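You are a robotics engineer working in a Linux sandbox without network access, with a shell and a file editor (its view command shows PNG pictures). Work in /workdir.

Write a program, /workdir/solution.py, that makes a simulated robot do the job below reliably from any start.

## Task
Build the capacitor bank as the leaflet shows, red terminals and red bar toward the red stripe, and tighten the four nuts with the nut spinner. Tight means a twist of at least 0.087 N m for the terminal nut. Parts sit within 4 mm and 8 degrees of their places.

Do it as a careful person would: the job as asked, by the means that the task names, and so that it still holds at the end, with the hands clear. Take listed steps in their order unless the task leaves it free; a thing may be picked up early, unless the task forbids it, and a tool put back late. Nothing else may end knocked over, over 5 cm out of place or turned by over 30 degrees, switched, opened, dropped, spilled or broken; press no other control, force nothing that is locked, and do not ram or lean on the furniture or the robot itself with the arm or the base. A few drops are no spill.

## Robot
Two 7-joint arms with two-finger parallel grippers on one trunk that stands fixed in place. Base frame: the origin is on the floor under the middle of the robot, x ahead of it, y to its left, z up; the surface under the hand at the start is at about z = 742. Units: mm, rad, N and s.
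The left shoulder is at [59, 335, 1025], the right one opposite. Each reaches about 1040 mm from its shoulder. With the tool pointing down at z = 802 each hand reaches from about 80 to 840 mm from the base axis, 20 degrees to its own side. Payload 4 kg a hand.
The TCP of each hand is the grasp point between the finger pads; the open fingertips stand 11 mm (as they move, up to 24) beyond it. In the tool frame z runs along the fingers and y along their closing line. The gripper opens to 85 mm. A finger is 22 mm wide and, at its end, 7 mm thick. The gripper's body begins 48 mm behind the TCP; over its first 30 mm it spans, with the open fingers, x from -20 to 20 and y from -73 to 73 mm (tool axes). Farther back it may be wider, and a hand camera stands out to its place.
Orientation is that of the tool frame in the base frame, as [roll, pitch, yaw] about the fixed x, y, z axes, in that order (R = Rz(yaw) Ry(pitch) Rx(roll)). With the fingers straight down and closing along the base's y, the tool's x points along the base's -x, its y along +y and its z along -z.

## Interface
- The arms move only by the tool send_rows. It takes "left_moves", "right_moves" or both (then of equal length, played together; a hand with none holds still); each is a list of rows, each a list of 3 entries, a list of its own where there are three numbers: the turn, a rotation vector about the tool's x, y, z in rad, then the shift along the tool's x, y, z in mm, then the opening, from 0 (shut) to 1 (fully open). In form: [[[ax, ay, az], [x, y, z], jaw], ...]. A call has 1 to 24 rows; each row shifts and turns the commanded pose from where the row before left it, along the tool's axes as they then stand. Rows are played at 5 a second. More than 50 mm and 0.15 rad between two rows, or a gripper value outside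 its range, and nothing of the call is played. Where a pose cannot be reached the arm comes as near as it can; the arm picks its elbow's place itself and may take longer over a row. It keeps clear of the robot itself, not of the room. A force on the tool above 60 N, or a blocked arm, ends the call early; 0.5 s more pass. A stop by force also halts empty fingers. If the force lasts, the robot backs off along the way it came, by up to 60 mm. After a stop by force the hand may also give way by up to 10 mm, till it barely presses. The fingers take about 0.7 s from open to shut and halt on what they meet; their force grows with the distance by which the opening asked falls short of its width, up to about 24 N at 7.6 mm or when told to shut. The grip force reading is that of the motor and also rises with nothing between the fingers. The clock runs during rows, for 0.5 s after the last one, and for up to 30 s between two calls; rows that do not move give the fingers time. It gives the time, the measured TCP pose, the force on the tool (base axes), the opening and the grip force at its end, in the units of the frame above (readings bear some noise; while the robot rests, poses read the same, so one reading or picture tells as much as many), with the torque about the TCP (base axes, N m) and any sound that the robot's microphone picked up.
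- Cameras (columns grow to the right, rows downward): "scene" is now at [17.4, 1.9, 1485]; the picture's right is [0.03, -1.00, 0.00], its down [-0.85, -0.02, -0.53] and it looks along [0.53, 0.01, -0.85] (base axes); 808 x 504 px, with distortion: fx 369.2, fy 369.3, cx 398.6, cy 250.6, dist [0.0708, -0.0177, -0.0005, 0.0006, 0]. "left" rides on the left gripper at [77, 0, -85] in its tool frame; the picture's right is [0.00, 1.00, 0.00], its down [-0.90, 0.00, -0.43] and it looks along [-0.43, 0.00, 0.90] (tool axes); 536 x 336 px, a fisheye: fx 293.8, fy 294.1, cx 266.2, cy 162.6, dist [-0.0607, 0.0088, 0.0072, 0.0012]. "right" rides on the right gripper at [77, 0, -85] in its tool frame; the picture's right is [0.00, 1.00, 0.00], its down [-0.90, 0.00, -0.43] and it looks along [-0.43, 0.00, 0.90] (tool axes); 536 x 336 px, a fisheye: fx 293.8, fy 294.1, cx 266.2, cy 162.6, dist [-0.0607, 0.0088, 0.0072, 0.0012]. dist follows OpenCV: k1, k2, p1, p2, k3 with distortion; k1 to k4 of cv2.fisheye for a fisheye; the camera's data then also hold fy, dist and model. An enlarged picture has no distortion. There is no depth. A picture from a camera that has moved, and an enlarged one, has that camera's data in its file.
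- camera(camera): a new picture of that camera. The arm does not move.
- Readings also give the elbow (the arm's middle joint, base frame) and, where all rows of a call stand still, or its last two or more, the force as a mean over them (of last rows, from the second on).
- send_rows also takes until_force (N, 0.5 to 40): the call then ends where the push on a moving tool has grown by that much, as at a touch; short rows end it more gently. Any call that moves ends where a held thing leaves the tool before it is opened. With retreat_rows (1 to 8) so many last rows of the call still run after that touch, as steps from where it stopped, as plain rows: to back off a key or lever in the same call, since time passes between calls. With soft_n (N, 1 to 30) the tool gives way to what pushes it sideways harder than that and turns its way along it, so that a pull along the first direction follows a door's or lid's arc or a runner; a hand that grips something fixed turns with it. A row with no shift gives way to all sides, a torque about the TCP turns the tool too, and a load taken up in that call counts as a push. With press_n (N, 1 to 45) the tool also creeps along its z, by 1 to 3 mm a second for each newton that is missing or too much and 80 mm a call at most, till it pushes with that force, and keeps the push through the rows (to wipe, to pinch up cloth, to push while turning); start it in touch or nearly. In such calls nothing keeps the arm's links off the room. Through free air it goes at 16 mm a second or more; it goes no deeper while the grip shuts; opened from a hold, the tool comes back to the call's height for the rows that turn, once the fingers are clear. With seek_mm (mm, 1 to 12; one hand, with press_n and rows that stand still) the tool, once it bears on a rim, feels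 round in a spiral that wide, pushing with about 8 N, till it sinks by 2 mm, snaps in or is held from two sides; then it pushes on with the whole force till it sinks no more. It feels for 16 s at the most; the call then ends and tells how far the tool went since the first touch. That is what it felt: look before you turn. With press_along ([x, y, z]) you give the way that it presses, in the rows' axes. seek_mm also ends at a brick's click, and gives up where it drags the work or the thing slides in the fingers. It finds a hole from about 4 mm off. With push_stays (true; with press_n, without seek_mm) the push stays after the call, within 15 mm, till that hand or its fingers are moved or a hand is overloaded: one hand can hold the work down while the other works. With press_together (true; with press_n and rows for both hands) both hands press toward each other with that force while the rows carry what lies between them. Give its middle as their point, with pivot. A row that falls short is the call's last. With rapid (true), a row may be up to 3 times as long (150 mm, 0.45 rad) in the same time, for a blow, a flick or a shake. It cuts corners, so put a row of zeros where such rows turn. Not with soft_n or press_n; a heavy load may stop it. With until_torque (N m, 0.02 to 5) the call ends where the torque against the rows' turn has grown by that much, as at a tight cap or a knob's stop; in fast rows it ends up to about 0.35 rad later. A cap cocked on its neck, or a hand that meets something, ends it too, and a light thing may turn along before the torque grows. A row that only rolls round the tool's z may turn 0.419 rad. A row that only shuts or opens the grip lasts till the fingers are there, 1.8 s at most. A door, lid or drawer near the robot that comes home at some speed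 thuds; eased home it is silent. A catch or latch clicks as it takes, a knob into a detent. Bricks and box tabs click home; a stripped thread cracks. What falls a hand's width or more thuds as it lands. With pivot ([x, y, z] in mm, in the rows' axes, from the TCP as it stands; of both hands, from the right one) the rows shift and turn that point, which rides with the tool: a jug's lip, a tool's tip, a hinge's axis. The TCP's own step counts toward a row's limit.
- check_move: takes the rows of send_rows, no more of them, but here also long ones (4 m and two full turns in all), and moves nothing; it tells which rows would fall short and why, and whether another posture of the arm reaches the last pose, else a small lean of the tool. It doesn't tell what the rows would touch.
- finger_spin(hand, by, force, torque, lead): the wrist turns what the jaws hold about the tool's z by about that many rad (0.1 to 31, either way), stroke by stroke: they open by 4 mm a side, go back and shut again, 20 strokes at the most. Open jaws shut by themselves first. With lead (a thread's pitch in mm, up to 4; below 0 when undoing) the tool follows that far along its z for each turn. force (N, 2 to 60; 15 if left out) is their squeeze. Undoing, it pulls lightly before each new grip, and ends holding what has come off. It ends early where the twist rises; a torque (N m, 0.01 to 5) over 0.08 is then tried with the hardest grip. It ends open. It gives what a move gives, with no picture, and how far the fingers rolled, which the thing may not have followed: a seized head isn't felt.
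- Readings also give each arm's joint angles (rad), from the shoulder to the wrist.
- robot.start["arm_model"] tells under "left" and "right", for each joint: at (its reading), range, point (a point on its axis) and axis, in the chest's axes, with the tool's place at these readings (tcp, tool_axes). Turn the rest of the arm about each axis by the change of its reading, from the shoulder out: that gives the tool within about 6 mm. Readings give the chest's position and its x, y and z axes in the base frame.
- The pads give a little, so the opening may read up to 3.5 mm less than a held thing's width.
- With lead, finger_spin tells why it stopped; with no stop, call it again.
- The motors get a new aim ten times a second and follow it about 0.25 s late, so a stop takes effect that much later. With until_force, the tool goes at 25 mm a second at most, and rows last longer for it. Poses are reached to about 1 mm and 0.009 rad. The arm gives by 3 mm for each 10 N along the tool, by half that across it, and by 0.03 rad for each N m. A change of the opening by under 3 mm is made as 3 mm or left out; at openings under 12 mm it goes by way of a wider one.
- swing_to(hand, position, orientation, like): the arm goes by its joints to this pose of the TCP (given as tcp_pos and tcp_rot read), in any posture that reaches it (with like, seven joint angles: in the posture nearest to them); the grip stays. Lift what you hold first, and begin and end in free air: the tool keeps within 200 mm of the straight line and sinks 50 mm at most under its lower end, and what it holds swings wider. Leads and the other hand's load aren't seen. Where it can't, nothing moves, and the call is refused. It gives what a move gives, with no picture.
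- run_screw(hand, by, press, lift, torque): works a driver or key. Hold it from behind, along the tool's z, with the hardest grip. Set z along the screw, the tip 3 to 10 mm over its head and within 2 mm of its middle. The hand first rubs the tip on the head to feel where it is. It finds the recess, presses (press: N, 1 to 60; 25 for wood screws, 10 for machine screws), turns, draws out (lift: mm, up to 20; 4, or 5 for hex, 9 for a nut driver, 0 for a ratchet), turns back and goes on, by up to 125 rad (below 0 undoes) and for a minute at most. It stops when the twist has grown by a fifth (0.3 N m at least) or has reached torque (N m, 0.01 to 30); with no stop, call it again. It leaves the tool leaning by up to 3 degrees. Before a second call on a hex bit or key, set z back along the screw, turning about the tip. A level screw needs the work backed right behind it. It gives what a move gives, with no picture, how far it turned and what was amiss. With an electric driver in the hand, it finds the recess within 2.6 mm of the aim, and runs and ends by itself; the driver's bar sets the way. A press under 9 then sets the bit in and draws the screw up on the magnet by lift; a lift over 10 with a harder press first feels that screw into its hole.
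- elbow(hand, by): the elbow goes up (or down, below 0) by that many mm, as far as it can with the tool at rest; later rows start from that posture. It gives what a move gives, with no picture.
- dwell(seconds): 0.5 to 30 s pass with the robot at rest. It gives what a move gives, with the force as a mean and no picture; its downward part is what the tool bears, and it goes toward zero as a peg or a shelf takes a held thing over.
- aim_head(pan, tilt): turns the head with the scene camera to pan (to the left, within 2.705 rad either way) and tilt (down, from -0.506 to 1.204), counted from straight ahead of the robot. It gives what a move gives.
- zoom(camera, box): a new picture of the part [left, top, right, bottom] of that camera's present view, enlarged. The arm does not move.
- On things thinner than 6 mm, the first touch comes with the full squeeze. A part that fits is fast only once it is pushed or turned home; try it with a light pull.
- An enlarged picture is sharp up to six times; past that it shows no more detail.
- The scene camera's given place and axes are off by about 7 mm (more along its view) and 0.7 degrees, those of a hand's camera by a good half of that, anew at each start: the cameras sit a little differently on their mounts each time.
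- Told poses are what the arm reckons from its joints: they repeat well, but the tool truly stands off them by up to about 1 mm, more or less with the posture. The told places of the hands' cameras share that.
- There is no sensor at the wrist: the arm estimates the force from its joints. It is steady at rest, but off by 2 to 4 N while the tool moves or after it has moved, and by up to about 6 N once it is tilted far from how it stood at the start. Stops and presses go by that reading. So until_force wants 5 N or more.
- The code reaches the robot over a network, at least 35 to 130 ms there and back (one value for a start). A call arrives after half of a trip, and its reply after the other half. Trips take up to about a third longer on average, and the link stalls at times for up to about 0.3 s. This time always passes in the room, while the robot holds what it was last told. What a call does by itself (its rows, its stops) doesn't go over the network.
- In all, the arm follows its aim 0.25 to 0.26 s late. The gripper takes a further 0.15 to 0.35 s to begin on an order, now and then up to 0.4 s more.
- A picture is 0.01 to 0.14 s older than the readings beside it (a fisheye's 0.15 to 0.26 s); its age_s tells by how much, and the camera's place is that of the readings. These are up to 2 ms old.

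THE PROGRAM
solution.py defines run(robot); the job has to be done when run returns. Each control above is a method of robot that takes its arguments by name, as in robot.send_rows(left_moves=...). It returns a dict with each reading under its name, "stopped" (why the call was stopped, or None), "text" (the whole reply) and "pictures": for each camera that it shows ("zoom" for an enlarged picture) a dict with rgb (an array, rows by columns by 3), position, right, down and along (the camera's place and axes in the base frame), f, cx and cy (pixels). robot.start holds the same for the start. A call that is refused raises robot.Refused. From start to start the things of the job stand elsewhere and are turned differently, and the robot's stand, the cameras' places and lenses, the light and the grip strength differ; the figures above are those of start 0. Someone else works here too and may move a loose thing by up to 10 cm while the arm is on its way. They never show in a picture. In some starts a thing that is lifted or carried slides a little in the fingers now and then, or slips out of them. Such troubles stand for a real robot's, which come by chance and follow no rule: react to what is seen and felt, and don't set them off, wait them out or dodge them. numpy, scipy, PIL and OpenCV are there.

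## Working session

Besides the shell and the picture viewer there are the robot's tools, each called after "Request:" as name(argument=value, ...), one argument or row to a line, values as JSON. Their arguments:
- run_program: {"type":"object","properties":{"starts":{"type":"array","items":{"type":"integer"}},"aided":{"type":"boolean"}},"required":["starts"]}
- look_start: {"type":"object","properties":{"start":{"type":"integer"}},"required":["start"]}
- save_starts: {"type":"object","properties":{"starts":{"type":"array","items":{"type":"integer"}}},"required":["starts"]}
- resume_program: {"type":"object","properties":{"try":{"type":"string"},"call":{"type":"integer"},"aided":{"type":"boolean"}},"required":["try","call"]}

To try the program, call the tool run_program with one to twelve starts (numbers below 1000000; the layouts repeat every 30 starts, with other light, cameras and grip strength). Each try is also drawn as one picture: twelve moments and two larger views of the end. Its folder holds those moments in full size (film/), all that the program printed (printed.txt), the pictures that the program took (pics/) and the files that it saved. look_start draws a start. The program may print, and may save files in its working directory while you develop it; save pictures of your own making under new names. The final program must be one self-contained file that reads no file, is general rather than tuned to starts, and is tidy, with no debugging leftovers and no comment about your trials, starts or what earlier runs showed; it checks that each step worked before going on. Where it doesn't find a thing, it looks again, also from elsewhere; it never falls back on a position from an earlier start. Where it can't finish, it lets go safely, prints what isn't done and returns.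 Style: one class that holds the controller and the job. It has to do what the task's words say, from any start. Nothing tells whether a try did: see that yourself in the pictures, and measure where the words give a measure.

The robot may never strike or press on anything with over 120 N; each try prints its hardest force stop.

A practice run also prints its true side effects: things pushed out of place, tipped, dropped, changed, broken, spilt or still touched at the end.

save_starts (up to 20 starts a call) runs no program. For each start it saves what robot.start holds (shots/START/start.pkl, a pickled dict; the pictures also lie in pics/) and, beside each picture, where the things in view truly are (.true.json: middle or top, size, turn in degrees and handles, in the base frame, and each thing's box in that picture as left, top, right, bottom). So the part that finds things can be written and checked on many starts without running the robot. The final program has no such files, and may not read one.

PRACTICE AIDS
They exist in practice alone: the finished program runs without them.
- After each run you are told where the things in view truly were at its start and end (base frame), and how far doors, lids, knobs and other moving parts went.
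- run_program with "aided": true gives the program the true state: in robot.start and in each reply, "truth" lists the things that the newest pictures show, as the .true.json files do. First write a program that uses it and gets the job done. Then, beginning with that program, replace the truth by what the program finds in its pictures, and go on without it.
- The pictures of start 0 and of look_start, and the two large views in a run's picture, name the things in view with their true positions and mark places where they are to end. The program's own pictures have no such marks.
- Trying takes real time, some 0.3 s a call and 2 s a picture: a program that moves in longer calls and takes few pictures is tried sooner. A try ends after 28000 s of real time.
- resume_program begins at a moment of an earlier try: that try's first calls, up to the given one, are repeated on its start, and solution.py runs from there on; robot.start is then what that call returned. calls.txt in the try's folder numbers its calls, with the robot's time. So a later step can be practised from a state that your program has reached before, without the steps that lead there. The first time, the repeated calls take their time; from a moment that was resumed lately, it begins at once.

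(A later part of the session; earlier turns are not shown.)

View /tmp/a.png

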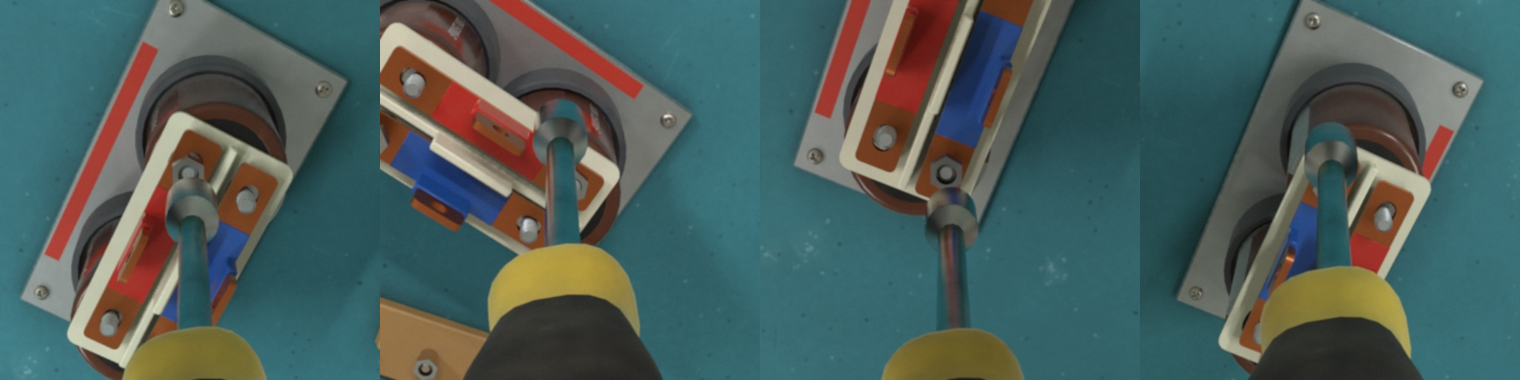

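```bash
cd /workdir; ls; wc -l src/main.py dev/*.py; sed -n 1,420p src/main.py
```

```text
__pycache__
dev
mk.sh
mont.py
pics
pr.sh
runs
shots
solution.py
src
start0
  1076 src/main.py
    65 dev/ba.py
    94 dev/base.py
    19 dev/col.py
    22 dev/d2.py
    12 dev/d3.py
     7 dev/d4.py
    11 dev/d5.py
    56 dev/dims.py
    15 dev/e1.py
    26 dev/e2.py
    32 dev/e3.py
    30 dev/h1.py
    78 dev/hook.py
    24 dev/ik.py
    11 dev/lay.py
    19 dev/m1.py
    41 dev/m2.py
    10 dev/m3.py
    15 dev/m4.py
   793 dev/main_v1.py
    11 dev/s1.py
    13 dev/s2.py
    16 dev/s3.py
    37 dev/t.py
    64 dev/vis.py
    39 dev/x1.py
    26 dev/x2.py
    15 dev/x3.py
    37 dev/x4.py
    12 dev/x5.py
  2726 total
"""Builds the capacitor bank from its leaflet and tightens the four nuts with the nut spinner."""
import cv2
import numpy as np
from numpy.linalg import inv, norm
from scipy.spatial.transform import Rotation

HANDS = ("left", "right")
SIDE = {"left": 1, "right": -1}
SHOULDER = {"left": np.array([59.0, 335.0, 1025.0]), "right": np.array([59.0, -335.0, 1025.0])}
UPPER_ARM, FOREARM, WRIST_TO_TCP = 420.8, 314.4, 309.0
TABLE = 742.0
CRUISE = TABLE + 210
FULL_OPENING = 85.0
MAT = np.array([0.52, 1.0, 1.06], np.float32)
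LEAFLET_LEAN = 0.51

# The parts, in mm. A part's frame lies in the middle of its underside; the plate's stripe is toward its -y.
RINGS = (-31.0, 31.0)
ROWS = (-11.0, 11.0)
PEGS = (-63.0, -21.0, 21.0, 63.0)
BARS = ("red bar", "blue bar")
PLATE_TOP, CAN_TOP, COLLAR_TOP, STUD_TOP = 5.0, 80.0, 85.3, 96.0
PEG_TOP, NUT_HEIGHT, BAR_THICKNESS = 16.0, 4.8, 2.7
CAPACITORS = ("capacitor 1", "capacitor 2")
STUDS = {"1": (RINGS[0], ROWS[0]), "2": (RINGS[1], ROWS[1]), "3": (RINGS[1], ROWS[0]), "4": (RINGS[0], ROWS[1])}
LOOSE = ("leaflet", "plate", "holder", "spinner", "barrier") + BARS + CAPACITORS
TIGHTENING_TORQUE = 0.15

# The spinner's frame lies on its axis in the yellow collar, with x toward the socket.
SPINNER_TIP = 134.3


def other_hand(hand):
    return HANDS[hand == "left"]


def frame(position=(0, 0, 0), turn=(0, 0, 0)):
    """The 4 x 4 frame with that origin and rotation vector."""
    result = np.eye(4)
    result[:3, :3] = Rotation.from_rotvec(turn).as_matrix()
    result[:3, 3] = position
    return result


def flat(x, y, z, yaw=0.0):
    return frame((x, y, z), (0, 0, yaw))


def downward(x, y, z, yaw):
    """A tool frame with the fingers straight down and its x axis toward yaw."""
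    return flat(x, y, z, yaw) @ frame(turn=(np.pi, 0, 0))


def lifted(pose, by):
    return frame((0, 0, by)) @ pose


def turn_of(pose):
    return Rotation.from_matrix(pose[:3, :3]).as_rotvec()


def yaw_of(pose):
    return np.arctan2(pose[1, 0], pose[0, 0])


def wrap(angle):
    return (angle + np.pi) % (2 * np.pi) - np.pi


def place(pose, points):
    return np.asarray(points, float) @ pose[:3, :3].T + pose[:3, 3]


def project(view, points):
    seen = place(inv(view["camera"]), points)
    return seen[..., :2] / np.maximum(seen[..., 2:], 1.0) * view["f"] + view["centre"]


def ramp(value, low, high):
    return np.clip((value - low) / (high - low), 0, 1)


def colour_maps(rgb):
    """How well each pixel fits each colour; rgb is scaled so that the mat reads as MAT."""
    red, green, blue = cv2.split(cv2.GaussianBlur(rgb, (0, 0), 0.9))
    total = red + green + blue + 0.25
    warm, yellow, light = (red - (green + blue) / 2) / total, (green - blue) / total, total / 2.83
    neutral = ramp(abs(warm - 0.02), 0.13, 0.08) * ramp(abs(yellow - 0.02), 0.10, 0.06)
    maps = {
        "blue": ramp(yellow, -0.07, -0.13),
        "red": ramp(warm - 1.5 * yellow, 0.15, 0.28),
        "reddish": ramp(warm - 1.5 * yellow, 0.02, 0.08) * ramp(warm, 0.03, 0.09),
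        "tan": ramp(warm, 0.05, 0.11) * ramp(yellow, 0.03, 0.07) * ramp(yellow, 0.27, 0.21),
        "yellow": ramp(yellow, 0.14, 0.20),
        "grey": neutral * ramp(yellow, 0.06, 0.03),
        "light": neutral * ramp(light, 0.9, 1.25),
        "dark": neutral * ramp(light, 1.15, 0.85),
    }
    maps["mat"] = ramp(warm, -0.06, -0.12) * (1 - maps["blue"])
    maps["not mat"] = 1 - maps["mat"]
    maps["not light"] = 1 - maps["light"]
    maps["any"] = np.full_like(light, 0.5)
    return maps


def contour(x, y, half_x, half_y, corner, z, spacing=2.0):
    """Points round a level rectangle with rounded corners (or a circle), and their outward normals."""
    points, normals = [], []
    for quarter in range(4):
        axes = flat(0, 0, 0, quarter * np.pi / 2)[:3, :3]
        out, across = (half_x, half_y) if quarter % 2 == 0 else (half_y, half_x)
        for part in shares(2 * (across - corner) / spacing):
            points.append(axes @ (out, (2 * part - 1) * (across - corner), 0))
            normals.append(axes[:, 0])
        for angle in shares(corner * np.pi / 2 / spacing) * np.pi / 2:
            normals.append(axes @ (np.cos(angle), np.sin(angle), 0))
            points.append(axes @ (out - corner, across - corner, 0) + corner * normals[-1])
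    return np.array(points) + (x, y, z), np.array(normals)


def circle(x, y, radius, z, spacing=2.0):
    return contour(x, y, radius, radius, radius, z, spacing)


def shares(count):
    """The middles of about count equal shares of the span from 0 to 1."""
    return (np.arange(round(count)) + 0.5) / max(1, round(count))


def grid(xs, ys, zs):
    return np.array([(x, y, z) for x in xs for y in ys for z in zs], float)


def on_leaflet(xs, heights):
    points = grid(xs, [0], heights)
    points[:, 1] = LEAFLET_LEAN * points[:, 2]
    return points


SWEEP = grid([330, 500, 650], [220, 40, -140, -320], [TABLE])
MOUNT = frame((77, 0, -85), (0, -0.4447, 0)) @ flat(0, 0, 0, np.pi / 2)

# The working hand's frame in the spinner's frame, and the height and place where the spinner changes hands.
DRIVING_GRASP = frame((-60, 0, 0), (0, np.pi / 2, 0)) @ flat(0, 0, 0, np.pi / 2)
HANDLE_WIDTH = 32.0
HANDOVER = (420.0, 0.0, 1030.0)


def bar_patches(colour):
    return [(colour, grid([-17, -12, -6, 0, 6, 12, 17], [-2, 3], [3]), 1.5),
            ("tan", grid([-38, -24, 24, 38], [-3, 3], [3]), 1),
            ("not mat", grid([-6, 0, 6], [-5.2], [15, 24]), 0.7),
            ("mat", contour(0, 0, 45, 11, 2, 1, 9)[0], 0.7)]


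# What each kind of thing looks like: (colour, points in its own frame, weight).
PATCHES = {
    "plate": [("grey", np.vstack([grid([-69, 69], [-25, -8, 8, 25], [5]), grid([-55, -25, 0, 25, 55], [36], [5])]), 1),
              ("reddish", grid(np.arange(-45, 46, 10), [-36.5], [5]), 1),
              ("mat", contour(0, 0, 80, 47, 2, 2, 18)[0], 1)],
    "capacitor": [("reddish", circle(0, 0, 22.3, 80, 9)[0], 1),
                  ("dark", np.vstack([grid([-14, 14], [-3, 3, 9], [80]), grid([-9, 9], [2], [80])]), 1),
                  ("red", circle(0, -11, 7.8, 80, 4)[0], 0.7),
                  ("not mat", grid([0], [0], [35, 45, 55]), 0.5),
                  ("mat", circle(0, 0, 33, 45, 12)[0], 0.7)],
    "barrier": [("light", np.vstack([grid([-42, -19, 0, 19, 42], [-19, -9, 9, 19], [3]), grid([-31, 31], [-20, 20], [3])]), 1.5),
                ("not light", grid([-33, -29, 29, 33], [-11, 11], [2]), 1),
                ("mat", contour(0, 0, 50, 27, 2, 1, 12)[0], 1)],
    "red bar": bar_patches("red"),
    "blue bar": bar_patches("blue"),
    "holder": [("tan", grid([-76, -52, -42, -32, -10, 0, 10, 32, 42, 52, 76], [-13, 13], [8]), 2),
               ("mat", contour(0, 0, 85, 24, 2, 4, 16)[0], 1)],
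    "nut": [("grey", circle(0, 0, 4.2, 5, 2)[0], 2), ("mat", circle(0, 0, 10, 2, 5)[0], 1)],
    "spinner": [("yellow", grid([-90, -84], [-8, 8], [4]), 1),
                ("dark", grid([-65, -52, -39, -26], [-9, 0, 9], [4]), 1),
                ("yellow", grid([-5, 3], [-7, 0, 7], [4]), 1),
                ("not mat", grid(np.arange(25, 130, 10), [0], [-1]), 1),
                ("mat", grid(np.arange(25, 100, 12), [-8, 8], [-1]), 1)],
    "leaflet": [("light", np.vstack([on_leaflet(np.arange(-195, 196, 30), [8]), on_leaflet([-204, 204], [30, 60, 90])]), 2),
                ("not light", on_leaflet([-45, -15, 15, 90, 135, 180], [55]), 1),
                ("mat", grid(np.arange(-195, 196, 30), [-8], [0]), 1),
                ("not light", on_leaflet([-218, 218], [10, 25, 40]), 0.4)],
}

BAR_SOLIDS = [(0, 0, 41, 7, 0, 2.7, 2), (0, -5.2, 8.5, 1.2, 0, 26.5, 0)]

# The room that each kind of thing takes up: (x, y, half length, half width, bottom, top, corner radius).
SOLIDS = {
    "plate": [(0, 0, 75, 42, 0, PLATE_TOP, 0)] + [(x, 0, 29.5, 29.5, 0, 27, 29.5) for x in RINGS],
    "capacitor": [(0, 0, 24.5, 24.5, 0, 80, 24.5)] + [(0, y, 5.9, 5.9, 80, COLLAR_TOP, 5.9) for y in ROWS]
                 + [(0, y, 3, 3, COLLAR_TOP, STUD_TOP, 3) for y in ROWS],
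    "barrier": [(0, 0, 46, 23, 0, 2.5, 3), (0, 0, 45, 1.25, 0, 10, 0), (0, 0, 15, 1.25, 0, 22, 0)],
    "red bar": BAR_SOLIDS,
    "blue bar": BAR_SOLIDS,
    "holder": [(0, 0, 80, 18, 0, 8, 0)] + [(x, 0, 4, 4, 8, PEG_TOP, 4) for x in PEGS],
    "nut": [(0, 0, 5.4, 5.4, 0, NUT_HEIGHT, 5.4)],
    "stud": [(0, 0, 3, 3, -10, 0, 3)],
    "spinner": [(-42.5, 0, 52.5, 17, -15, 15, 10), (6, 0, 3, 10.5, -10.5, 10.5, 0), (125, 0, 8, 4, -4, 4, 0), (60, 0, 50, 1.3, -1.3, 1.3, 0)],
    "leaflet": [(0, 97 + LEAFLET_LEAN * z / 2, 210, 97 - LEAFLET_LEAN * z / 2, z, z + 22, 0) for z in range(0, 264, 22)],
}

# How each kind is taken: the point between the fingertips, its width there, the opening to come with,
# and the yaws that the tool may have, all in the thing's own frame.
GRIPS = {
    "capacitor": ((0, 0, 54), 50, 70, np.radians([0, 180, 25, -25, 155, -155])),
    "barrier": ((0, 0, 9), 2.5, 20, np.radians([0, 180])),
    "red bar": ((0, -5.2, 16), 2.5, 16, np.radians([0, 180])),
    "blue bar": ((0, -5.2, 16), 2.5, 16, np.radians([0, 180])),
    "nut": ((0, 0, 0.3), 10, 20, np.radians(np.arange(30, 360, 60))),
    "spinner": ((0, 0, -10), 27, 50, np.radians([0])),
}


# For each kind of part: how high over its seat it first meets the bank, and the opening to let it go with.
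SEATING = {"capacitor": (25, 62), "barrier": (16, 14), "red bar": (10.7, 10), "blue bar": (10.7, 10), "nut": (0, 15)}


def kind_of(name):
    return name.rstrip(" 1234")


def top_of(kind):
    return max(solid[5] for solid in SOLIDS[kind])


def radius_of(kind):
    return max(np.hypot(abs(x) + half_x - corner, abs(y) + half_y - corner) + corner
               for x, y, half_x, half_y, _, _, corner in SOLIDS[kind])


def middle_of(kind, pose):
    """The point to look at when a thing is measured."""
    return place(pose, {"capacitor": (0, 0, CAN_TOP), "spinner": (20, 0, 0)}.get(kind, (0, 0, 0)))


def lying(kind):
    """A thing's frame when it lies on the table, in the level frame on the table under it."""
    return frame((0, 0, 13.3), (0, 0.038, 0)) if kind == "spinner" else np.eye(4)


def solid_points(solids):
    """Points spread through the boxes round these solids."""
    return np.vstack([grid(np.linspace(x - half_x, x + half_x, 3 + int(half_x / 12)),
                           np.linspace(y - half_y, y + half_y, 2 + int(half_y / 6)), np.linspace(bottom, top, 4))
                      for x, y, half_x, half_y, bottom, top, _ in solids])


def grasp_on(kind, yaw):
    """The tool's frame in the frame of the thing that it holds."""
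    (x, y, z), width, _, _ = GRIPS[kind]
    return downward(x, y, z + fingertip(width), yaw)


def fingertip(opening):
    """How far the fingertips stand beyond the TCP."""
    return np.sqrt(57 ** 2 - (opening / 2 - 6.3) ** 2) - 33


def gripper_solids(opening):
    inner, tip = opening / 2, fingertip(opening)
    solids = [(0, 0, 20, 73, -78, -48, 0), (0, 0, 45, 45, -200, -78, 45), (55, 0, 15, 45, -150, -120, 0),
              (84, 0, 18, 22, -120, -78, 0), (0, 0, 20, min(73, inner + 50), -50, tip - 52, 0)]
    for side in (-1, 1):
        solids += [(0, side * (inner + 3.5), 11, 3.5, tip - 37.5, tip, 0),
                   (0, side * (inner + 9.5), 8, 3, tip - 37.5, tip - 6, 0),
                   (0, side * (inner + 15), 14, 15, tip - 52, tip - 37.5, 0)]
    return solids


def clearance(points, pose, solids):
    """How far each point is from the solids of a thing in that pose; below zero inside them."""
    local = place(inv(pose), points)
    nearest = np.full(local.shape[:-1], np.inf)
    for x, y, half_x, half_y, bottom, top, corner in solids:
        beyond = abs(local[..., :2] - (x, y)) - (half_x - corner, half_y - corner)
        aside = norm(np.maximum(beyond, 0), axis=-1) + np.minimum(beyond.max(axis=-1), 0) - corner
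        over = np.maximum(bottom - local[..., 2], local[..., 2] - top)
        distance = np.hypot(np.maximum(aside, 0), np.maximum(over, 0)) + np.minimum(np.maximum(aside, over), 0)
        nearest = np.minimum(nearest, distance)
    return nearest


def level_edge(outline, inside, outside="any", keep=slice(None)):
    """An edge to look for: its points, their tangents and outward normals, and the colours on its two sides."""
    points, normals = outline[0][keep], outline[1][keep]
    return points, np.cross((0, 0, 1), normals), normals, inside, outside


def facing(outline, eye):
    return np.sum((eye - outline[0]) * outline[1], axis=1) > 0


def far_edge(outline, eye, inside, outside="any"):
    return level_edge(outline, inside, outside, ~facing(outline, eye))


def slab_edge(outline, thickness, eye, inside, keep=slice(None)):
    """The border of a flat piece: the foot of the sides that face the eye, and the top of the others."""
    points = outline[0] + np.outer(~facing(outline, eye), (0, 0, thickness))
    return level_edge((points, outline[1]), inside, keep=keep)


def hole(outline):
    return outline[0], -outline[1]


def flanks(centres, axis, radius, eye, inside, outside="any"):
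    """The two side lines of a round rod as the eye sees them."""
    toward = np.cross(axis, np.cross(eye - centres, axis))
    distance = norm(toward, axis=1, keepdims=True)
    toward, cosine = toward / distance, np.minimum(np.reshape(radius, (-1, 1)) / distance, 1)
    normals = [cosine * toward + side * np.sqrt(1 - cosine ** 2) * np.cross(axis, toward) for side in (-1, 1)]
    points = np.vstack([centres + np.reshape(radius, (-1, 1)) * normal for normal in normals])
    return points, np.tile(axis, (len(points), 1)).astype(float), np.vstack(normals), inside, outside


def hexagon(z):
    turns = [flat(0, 0, z, side * np.pi / 3) for side in range(6)]
    points = np.vstack([place(turn, grid([5], np.linspace(-2, 2, 5), [0])) for turn in turns])
    return points, np.repeat([turn[:3, 0] for turn in turns], 5, axis=0)


def edges(kind, eye):
    """The edges by which a thing is measured, as seen from eye; all in the thing's own frame."""
    if kind == "plate":
        found = [far_edge(contour(0, 0, 74.3, 41.3, 1, 4.9, 4), eye, "not mat", "mat"),
                 level_edge(contour(0, -36.5, 50, 3.4, 0, PLATE_TOP, 4), "reddish", "grey")]
        for x in RINGS:
            found += [far_edge(circle(x, 0, 30, 28.2, 4), eye, "dark"), far_edge(hole(circle(x, 0, 25.6, 27.3, 4)), eye, "dark")]
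        return found
    if kind == "capacitor":
        found = [far_edge(circle(0, 0, 24.8, 78, 3), eye, "reddish"),
                 level_edge(hole(circle(0, 0, 19.6, 79.8, 3)), "reddish", "dark"),
                 level_edge(circle(0, ROWS[0], 9.1, 80.3, 1.5), "red")]
        return found + [far_edge(circle(0, y, 5.9, COLLAR_TOP - 0.5, 1.5), eye, "grey") for y in ROWS]
    if kind == "barrier":
        return [slab_edge(contour(0, 0, 46, 23, 3, 0, 3), 2.5, eye, "light")] + [
            slab_edge(hole(contour(x, y, 7.5, 6.3, 6.3, 0)), 2.5, eye, "light") for x in RINGS for y in ROWS]
    if kind in BARS:
        outline = contour(0, 0, 41, 7, 2, 0, 1.5)
        return [slab_edge(outline, 2.7, eye, "tan", abs(outline[0][:, 0]) > 22),
                level_edge(contour(0, -5.2, 8.5, 1.25, 0, 26.6, 1.2), "tan")] + [
            slab_edge(hole(contour(x, 0, 4.5, 3.5, 3.5, 0, 1.5)), 2.7, eye, "tan") for x in RINGS]
    if kind == "holder":
        return [slab_edge(contour(0, 0, 80, 18, 1, 0, 4), 7.5, eye, "tan")]
    if kind == "nut":
        return [level_edge(hexagon(NUT_HEIGHT), "grey")]
    if kind == "stud":
        return [level_edge(circle(0, 0, 2.2, 0, 0.6), "any"), far_edge(circle(0, 0, 2.9, -0.8, 0.6), eye, "grey"),
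                flanks(grid([0], [0], np.arange(-4.5, -1, 0.6)), (0, 0, 1), 2.9, eye, "grey")]
    return spinner_edges(eye)


def spinner_edges(eye):
    found = [flanks(grid(stations, [0], [0]), (1, 0, 0), radius, eye, colour) for stations, radius, colour in (
        (np.arange(-9, 4, 2.0), np.linspace(12.3, 13.5, 7), "yellow"), (np.arange(16, 105, 4.0), 3.3, "any"),
        (np.arange(115, 134, 1.0), 7.25, "any"))]
    bands = [(-79, 15.3, 1, 0.8, "yellow", "dark"), (-14.5, 12, -1, 0.7, "yellow", "dark"), (SPINNER_TIP - 0.3, 7.1, 1, 0.2, "any", "any")]
    if eye[0] < 0:
        bands.append((114.3, 7.2, -1, -0.2, "any", "any"))
    for x, radius, way, facing_share, inside, outside in bands:
        points, normals = (place(frame(turn=(0, np.pi / 2, 0)), part) for part in circle(0, 0, radius, 0, radius / 8))
        keep = normals[:, 1:] @ eye[1:] / norm(eye[1:]) / facing_share > 1
        found.append((points[keep] + (x, 0, 0), np.cross((1, 0, 0), normals[keep]), np.tile((way, 0.0, 0.0), (keep.sum(), 1)), inside, outside))
    return found


class Builder:
    """Controls both arms and does the job."""

    def __init__(self, robot):
        self.robot = robot
        self.readings = robot.start
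        self.opening = {hand: FULL_OPENING for hand in HANDS}
        self.lens = robot.start["pictures"]
        self.correction = {}
        self.gain = {}
        self.level = {hand: TABLE for hand in HANDS}
        self.things = {}
        self.mounted = []
        self.held = {}
        self.overview = None

    # Arms

    def call(self, name, **arguments):
        self.readings = getattr(self.robot, name)(**arguments)
        return self.readings

    def tool(self, hand):
        turn = Rotation.from_euler("xyz", self.readings[hand + "_tcp_rot"]).as_rotvec()
        return frame(self.readings[hand + "_tcp_pos"], turn)

    def play(self, hand, poses, **options):
        """Sends the hand through these poses and tells why it was stopped, if it was."""
        rows = []
        for before, after in zip([self.tool(hand)] + poses, poses):
            step = inv(before) @ after
            rows.append([turn_of(step).tolist(), step[:3, 3].tolist(), self.opening[hand] / FULL_OPENING])
        for first in range(0, len(rows), 24):
            stopped = self.call("send_rows", **{hand + "_moves": rows[first:first + 24]}, **options)["stopped"]
            if stopped:
                return stopped
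        return None

    def line(self, hand, goal, step=40.0, turn=0.13):
        """Poses along the straight way to goal."""
        start = self.tool(hand)
        shift, spin = goal[:3, 3] - start[:3, 3], turn_of(inv(start) @ goal)
        count = int(max(1, np.ceil(norm(shift) / step), np.ceil(norm(spin) / turn)))
        return [frame(shift * part) @ start @ frame(turn=spin * part) for part in np.arange(1, count + 1) / count]

    def follow(self, hand, poses):
        """Plays poses through free air; the hand has to arrive."""
        stopped = self.play(hand, poses)
        miss = inv(poses[-1]) @ self.tool(hand)
        if stopped or norm(miss[:3, 3]) > 10 or norm(turn_of(miss)) > 0.05:
            raise RuntimeError(f"the {hand} hand did not arrive ({stopped or 'out of reach'})")

    def move(self, hand, goal, step=40.0):
```

```bash
cd /workdir; sed -n 420,760p src/main.py
```

```text
    def move(self, hand, goal, step=40.0):
        self.follow(hand, self.line(hand, goal, step))

    def settle(self, hand, goal, within=0.25):
        """Moves to goal and corrects what the arm misses sideways."""
        for _ in range(4):
            self.move(hand, goal, 25)
            if norm((self.tool(hand) - goal)[:2, 3]) < within:
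                return

    def lower(self, hand, goal, force=8.0):
        """Goes gently to goal, or until it touches something, and tells how many mm short it ended."""
        self.play(hand, self.line(hand, goal, 4), until_force=force)
        return self.tool(hand)[2, 3] - goal[2, 3]

    def grip(self, hand, opening):
        """Drives the fingers to that opening and returns the one that they reach."""
        self.opening[hand] = float(opening)
        self.play(hand, [self.tool(hand)] * 3)
        return self.readings[hand + "_width"]

    @staticmethod
    def bearing(hand, position):
        """Distance and direction of a position from the hand's shoulder, seen from above."""
        x, y = position[:2] - SHOULDER[hand][:2]
        return np.hypot(x, y), np.arctan2(y, x)

    @staticmethod
    def reach(height):
        """How far from its shoulder a downward hand gets at that height."""
        return np.sqrt((UPPER_ARM + FOREARM - 10) ** 2 - (height + WRIST_TO_TCP - SHOULDER["left"][2]) ** 2)

    def roll(self, hand, pose):
        """The wrist's roll in that downward pose; at zero the camera is on the far side."""
        return wrap(yaw_of(pose) - self.bearing(hand, pose[:3, 3])[1])

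    def above(self, hand, position, height, roll):
        """The reachable downward pose at that height that is nearest to position."""
        distance, direction = self.bearing(hand, position)
        distance = np.clip(distance, 250, self.reach(height))
        x, y = SHOULDER[hand][:2] + distance * np.array([np.cos(direction), np.sin(direction)])
        return downward(x, y, height, direction + roll)

    def swing(self, hand, goal, joints=None):
        """Goes to goal by the joints; unless told otherwise, with the elbow straight up."""
        if joints is None:
            wrist = place(goal, (0, 0, -WRIST_TO_TCP))
            distance, direction = self.bearing(hand, wrist)
            span = norm(wrist - SHOULDER[hand])
            bend = np.arccos(min(1, (span ** 2 - UPPER_ARM ** 2 - FOREARM ** 2) / (2 * UPPER_ARM * FOREARM)))
            lean = np.arcsin(distance / span) - np.arcsin(FOREARM * np.sin(bend) / span)
            joints = [-SIDE[hand] * direction, lean, 0, bend, 0, np.pi - lean - bend, -SIDE[hand] * self.roll(hand, goal)]
        orientation = Rotation.from_matrix(goal[:3, :3]).as_euler("xyz")
        reply = self.call("swing_to", hand=hand, position=goal[:3, 3].tolist(), orientation=orientation.tolist(),
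                          like=[float(angle) for angle in joints])
        if reply["stopped"]:
            raise RuntimeError(f"the {hand} arm was stopped ({reply['stopped']})")

    def travel(self, hand, goal):
        """Takes a downward hand over everything on the table to the place above goal."""
        start, end = self.tool(hand)[:3, 3], goal[:3, 3]
        roll = self.roll(hand, self.tool(hand))
        corners = [start] + [np.r_[point[:2], max(point[2], CRUISE)] for point in (start, end)]
        poses = []
        for first, last in zip(corners, corners[1:]):
            count = int(np.ceil(norm(last - first) / 32))
            poses += [self.above(hand, point, point[2], roll) for point in np.linspace(first, last, count + 1)[1:]]
        if poses:
            self.follow(hand, poses)
        self.swing(hand, self.above(hand, end, corners[-1][2], np.clip(self.roll(hand, goal), -2.9, 2.9)))

    def park(self, hand):
        """Takes the hand up and aside, out of the way of the head's camera and of the other arm."""
        direction = 0.0 if hand == "left" else -0.4
        x, y = SHOULDER[hand][:2] + 345 * np.array([np.cos(direction), np.sin(direction)])
        if norm(self.tool(hand)[:3, 3] - (x, y, 1180)) > 20:
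            self.travel(hand, downward(x, y, 1180, direction + SIDE[hand] * np.pi / 2))

    # Pictures

    def zoom(self, camera, box):
        """An enlarged picture with its camera's frame. A hand's camera is placed from the TCP, which reads truer."""
        picture = self.robot.zoom(camera=camera, box=[float(edge) for edge in box])["pictures"]["zoom"]
        axes = np.column_stack([picture["right"], picture["down"], picture["along"]])
        pose = frame(picture["position"], Rotation.from_matrix(axes).as_rotvec())
        if camera in HANDS:
            pose[:3, 3] = self.tool(camera)[:3, 3] + pose[:3, :3] @ MOUNT[:3, :3].T @ MOUNT[:3, 3]
        return {"rgb": self.balanced(camera, picture["rgb"]), "f": picture["f"], "centre": (picture["cx"], picture["cy"]),
                "camera": pose @ self.correction.get(camera, np.eye(4))}

    def balanced(self, camera, rgb):
        """The picture without its colour cast, judged by the mat where enough of it shows."""
        rgb = rgb.astype(np.float32)
        red, green, blue = cv2.split(rgb)
        mat = (red < 0.7 * green) & (abs(blue - 1.05 * green) < 0.2 * green) & (green > 30)
        if mat.mean() > 0.15 or camera not in self.gain:
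            self.gain[camera] = MAT / np.median(rgb[mat] if mat.any() else rgb.reshape(-1, 3), axis=0)
        return rgb * self.gain[camera]

    def look(self, hand, point, radius):
        """An enlarged picture of the hand's camera that holds everything within radius of point."""
        self.call("dwell", seconds=0.5)
        lens = self.lens[hand]
        seen = place(inv(self.tool(hand) @ MOUNT @ self.correction.get(hand, np.eye(4))), point)
        angle = np.arctan2(norm(seen[:2]), seen[2])
        bent = angle * (1 + lens["dist"][0] * angle ** 2)
        middle = seen[:2] / max(norm(seen[:2]), 1e-6) * bent * lens["f"] + (lens["cx"], lens["cy"])
        size = np.array(lens["rgb"].shape[1::-1])
        half = np.clip(lens["f"] * np.arctan2(radius, norm(seen)), 55, 0.45 * size.min())
        middle = np.clip(middle, half, size - half)
        view = self.zoom(hand, np.r_[middle - half, middle + half])
        view["gripper"] = [(self.tool(each), gripper_solids(self.readings[each + "_width"])[4 * (each == hand):]) for each in HANDS]
        return view

    @staticmethod
    def search(view, kind, low, high, height, count=1, cell=2.0):
        """The places between the corners low and high where a thing of that kind, lying at that height, fits the picture best.

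        Returns pairs of a score from 0 to 1 and a frame, the best first.
        """
        maps = colour_maps(view["rgb"])
        pad = int(max(norm(points[:, :2], axis=1).max() for _, points, _ in PATCHES[kind]) / cell) + 2
        xs, ys = (start + cell * np.arange(-pad, (end - start) // cell + pad) for start, end in zip(low, high))
        rows, columns = len(xs) - 2 * pad, len(ys) - 2 * pad
        plane = np.stack(np.meshgrid(xs, ys, [height + lying(kind)[2, 3]], indexing="ij"), axis=-1)[:, :, 0]
        layers = {}
        for colour, points, _ in PATCHES[kind]:
            for z in set(points[:, 2]):
                pixels = project(view, plane + (0, 0, z)).astype(np.float32)
                layers[colour, z] = cv2.remap(maps[colour], pixels, None, cv2.INTER_LINEAR, borderValue=0.2)
        yaws = np.radians(np.arange(-120, -59, 2) if kind == "leaflet" else np.arange(-180, 180, 4))
        best, best_yaw = np.zeros((rows, columns)), np.zeros((rows, columns))
        for yaw in yaws:
            total = 0
            for colour, points, weight in PATCHES[kind]:
                cells = np.rint(place(flat(0, 0, 0, yaw), points)[:, :2] / cell).astype(int) + pad
                found = sum(layers[colour, z][i:i + rows, j:j + columns] for (i, j), z in zip(cells, points[:, 2]))
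                total = total + weight * np.log(0.02 + found / len(points))
            score = np.exp(total / sum(weight for _, _, weight in PATCHES[kind]))
            best_yaw[score > best] = yaw
            best = np.maximum(best, score)
        places = []
        for _ in range(count):
            i, j = np.unravel_index(best.argmax(), best.shape)
            places.append((best[i, j], flat(xs[i + pad], ys[j + pad], height, best_yaw[i, j]) @ lying(kind)))
            best[np.hypot(*np.ogrid[-i:rows - i, -j:columns - j]) * cell < 35] = 0
        return places

    @staticmethod
    def find_edges(view, kind, pose, span, blockers):
        """Looks up to span mm to both sides of the thing's edges.

        Returns, for each edge point in plain view: the point, the pixel where the edge was found,
        the edge's normal in mm per pixel, and how clear the edge was (0 to 1).
        """
        eye = view["camera"][:3, 3]
        if "maps" not in view:
            view["maps"], view["smooth"] = colour_maps(view["rgb"]), cv2.GaussianBlur(view["rgb"], (0, 0), 0.8)
        results = []
        for points, tangents, normals, inside, outside in edges(kind, place(inv(pose), eye)):
            spots = place(pose, points)
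            distance = norm(eye - spots, axis=1, keepdims=True)
            steps = np.r_[1.5:30:1.5, 30:220:3]
            rays = spots[:, None] + steps[:, None] * ((eye - spots) / distance)[:, None]
            pixels = project(view, spots)
            clear = ((pixels > 4) & (pixels < np.array(view["rgb"].shape[1::-1]) - 5)).all(axis=1)
            for other, solids in [(pose, SOLIDS[kind][1:])] + blockers:
                clear &= (clearance(rays, other, solids) > np.minimum(0.12 * steps - 0.3, 1.2)).all(axis=1)
            if not clear.any():
                continue
            along = project(view, place(pose, points + 0.05 * tangents)) - pixels
            across = along[:, ::-1] * (1, -1) / norm(along, axis=1, keepdims=True)
            across *= np.sign(np.sum(across * (project(view, place(pose, points + 0.05 * normals)) - pixels), axis=1))[:, None]
            points, pixels, across, scale = points[clear], pixels[clear], across[clear], distance[clear] / view["f"]
            limit = int(np.ceil(2 * max(span / scale.mean(), 2)))
            offsets = np.arange(-limit - 6, limit + 7) / 2
            probes = (pixels[:, None] + offsets[:, None] * across[:, None]).astype(np.float32)
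            colour, inner, outer = (cv2.remap(image, probes, None, cv2.INTER_CUBIC, borderMode=cv2.BORDER_REPLICATE)
                                    for image in (view["smooth"], view["maps"][inside], view["maps"][outside]))
            step = colour[:, 8:-4] - colour[:, 4:-8]
            step -= 0.5 * step.mean(axis=2, keepdims=True)
            strength = norm(step, axis=2)
            likely = (0.15 + inner[:, :-12].clip(0, 1)) * (1.15 - inner[:, 12:].clip(0, 1)) * (0.5 + outer[:, 12:].clip(0, 1))
            peak = (strength >= np.roll(strength, 1, axis=1)) & (strength >= np.roll(strength, -1, axis=1))
            merit = peak * np.minimum(strength / 0.15, 1 + 0.3 * strength) * likely
            best = (merit * np.exp(-0.7 * np.linspace(-1, 1, 2 * limit + 1) ** 2))[:, 1:-1].argmax(axis=1) + 1
            each = np.arange(len(best))
            before, at, after = (strength[each, best + shift] for shift in (-1, 0, 1))
            offset = offsets[best + 6] + 0.25 * np.clip((before - after) / np.minimum(before - 2 * at + after, -1e-6), -2, 2)
            results.append((points, pixels + offset[:, None] * across, across * scale, ramp(merit[each, best], 0.04, 0.3)))
        if not results:
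            return np.zeros((0, 3)), np.zeros((0, 2)), np.zeros((0, 2)), np.zeros(0)
        return tuple(np.concatenate(column) for column in zip(*results))

    def fit(self, views, kind, guess, spread, spans=(4, 2, 1, 0.7), blockers=(), camera_spread=(0,) * 6, axes=None):
        """Fits a thing's edges to the pictures.

        spread tells how far off guess may be, along and about axes (its own, if none are given), and camera_spread
        the same for the camera's mount. Returns the pose, the share of its edges that agree, and the mount's change.
        """
        axes = guess if axes is None else axes
        spread = np.r_[spread, camera_spread]
        free = np.flatnonzero(spread)

        def moved(values):
            change = np.zeros(12)
            change[free] = values * spread[free]
            return axes @ frame(change[:3], change[3:6]) @ inv(axes) @ guess, frame(change[6:9], change[9:])

        def misses(values):
            pose, mount = moved(values)
            return np.concatenate([
                np.sum((project(dict(view, camera=view["camera"] @ mount), place(pose, points)) - pixels) * normals, axis=1)
                for view, (points, pixels, normals, _) in zip(views, found)])

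        values = np.zeros(len(free))
        for span in spans:
            pose, mount = moved(values)
            found = []
            for view in views:
                shifted = dict(view, camera=view["camera"] @ mount)
                found.append(self.find_edges(shifted, kind, pose, span, list(blockers) + view["gripper"]))
                view.update(maps=shifted["maps"], smooth=shifted["smooth"])
            clarity = np.concatenate([columns[3] for columns in found])
            if len(clarity) < 8:
                return guess, 0.0, np.eye(4)
            for tolerance in np.array([0.6, 0.4, 0.25, 0.25]) * span:
                miss = misses(values)
                slopes = np.column_stack([(misses(values + 1e-4 * unit) - miss) / 1e-4 for unit in np.eye(len(free))])
                weights = clarity / (1 + (miss / tolerance) ** 2) ** 2 * 2000 * len(views) / len(miss)
                values -= np.linalg.solve(slopes.T * weights @ slopes + np.eye(len(free)), slopes.T * weights @ miss + values)
        pose, mount = moved(values)
        return pose, np.mean((clarity > 0.3) & (abs(misses(values)) < 0.45)), mount

    # Finding things

    def in_hand(self):
        return [name for name, _ in self.held.values()]

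    def loose(self):
        """The things that lie on the mat."""
        return [name for name in LOOSE if name not in self.mounted + self.in_hand()]

    def obstacles(self, *but):
        return [(pose, SOLIDS[kind_of(name)]) for name, pose in self.things.items() if name not in list(but) + self.in_hand()]

    def vacant(self, pose, *but):
        """Whether no other thing is known to stand in that place."""
        return all(clearance(pose[:3, 3] + (0, 0, 2), *obstacle) > 0 for obstacle in self.obstacles(*but))

    def survey(self):
        """Looks over the mat with the head's camera and notes where the loose things lie."""
        for hand in HANDS:
            self.park(hand)
        self.call("aim_head", pan=0.0, tilt=1.0)
        lens = self.lens["scene"]
        box = np.tile([lens["cx"], lens["cy"]], 2) + lens["f"] * np.array([-0.62, -0.45, 0.62, 0.33])
        self.overview = self.zoom("scene", box)
        names = self.loose()
        for name in names:
            self.things.pop(name, None)
        for name in names:
            for score, pose in self.search(self.overview, kind_of(name), (200, -460), (860, 400), TABLE, 5):
                if score > 0.45 and self.vacant(pose):
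                    self.things[name] = pose
                    break

    def blockers(self, name):
        """What may hide the named thing, other than the grippers: the bank's parts and what the hands hold."""
        poses = {other: self.things[other] for other in self.mounted}
        poses.update({other: self.tool(hand) @ hold for hand, (other, hold) in self.held.items()})
        return [(pose, SOLIDS[kind_of(other)]) for other, pose in poses.items() if other != name]

    def measure(self, hand, name, view, slack=2.0):
        """Refines the pose of a thing that lies about where it is noted; tells whether it is there."""
        kind, guess = kind_of(name), self.things[name]
        spread = (slack, slack, 0.3 if hand in self.correction else 6, 0, 0, 0 if kind == "stud" else slack / radius_of(kind))
        turns = [0]
        if name not in self.mounted:
            turns = [0, np.pi] if kind in BARS else [0, 0.35, -0.35] if kind == "nut" else turns
        spans = [span for span in (6, 4, 2.5, 1.5, 1, 0.7) if span <= max(1.6 * slack, 1.5)]
        axes = flat(*guess[:3, 3], yaw_of(guess))
        fits = [self.fit([view], kind, guess @ flat(0, 0, 0, turn), spread, spans, self.blockers(name), axes=axes) for turn in turns]
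        pose, agreement, _ = max(fits, key=lambda result: result[1] - 0.02 * (result is not fits[0]))
        if agreement > 0.55:
            self.things[name] = pose
        return agreement > 0.55

    def inspect(self, hand, name, slack=2.0):
        """Takes a picture of a thing and measures it."""
        kind = kind_of(name)
        return self.measure(hand, name, self.look(hand, middle_of(kind, self.things[name]), radius_of(kind) + 12), slack)

    def sight(self, hand, name, position):
        """Looks with the hand's camera for a loose thing at or near position."""
        kind = kind_of(name)
        self.use(hand)
        roll = np.clip(self.roll(hand, self.tool(hand)), -2.5, 2.5)
        self.travel(hand, self.above(hand, position, CRUISE, roll))
        view = self.look(hand, np.r_[position[:2], TABLE], 200)
        for score, pose in self.search(view, kind, position[:2] - 125, position[:2] + 125, self.level[hand], 3):
            self.things[name] = pose
            if score > 0.55 and self.vacant(pose, name, "nut", *self.loose()[1:]) and self.measure(hand, name, view, 4):
                return hand in self.correction or self.calibrate(hand, name)
        del self.things[name]
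        return False

    def calibrate(self, hand, name):
        """Finds how the hand's camera sits on its mount by looking at one thing from several poses."""
        kind, pose = kind_of(name), self.things[name]
        first = np.copysign(1.6, self.roll(hand, self.tool(hand)))
        views = []
        for roll, height, tilts in ((first, 1000, [0]), (0, CRUISE, [0.35, -0.35]), (-first, 890, [0])):
            station = self.above(hand, pose[:3, 3], height, roll)
            self.travel(hand, station)
            for tilt in tilts:
                self.move(hand, station @ frame(turn=(tilt, 0, 0)))
                views.append(self.look(hand, pose[:3, 3], radius_of(kind) + 25))
            self.move(hand, station)
        pose, agreement, change = self.fit(views, kind, pose, (10, 10, 10, 0, 0, 0.05), (14, 10, 7, 4, 2, 1, 0.7, 0.7),
                                           camera_spread=(5, 5, 5, 0.01, 0.01, 0.01))
        if agreement < 0.7:
            return False
        self.correction[hand], self.things[name], self.level[hand] = change, pose, pose[2, 3]
        return True

    def nearer_hand(self, position):
        return min(HANDS, key=lambda hand: self.bearing(hand, position)[0] - 250 * (hand == "left"))

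    def use(self, hand):
        self.park(other_hand(hand))

    def find(self, name, hand=None):
        """Locates a loose thing: where it was last seen, else from the head, else by sweeping the mat.

        Returns the hand that saw it.
        """
        if name == "nut":
            return self.find_nut(hand)
        for attempt in range(3):
            if attempt or name not in self.things:
```

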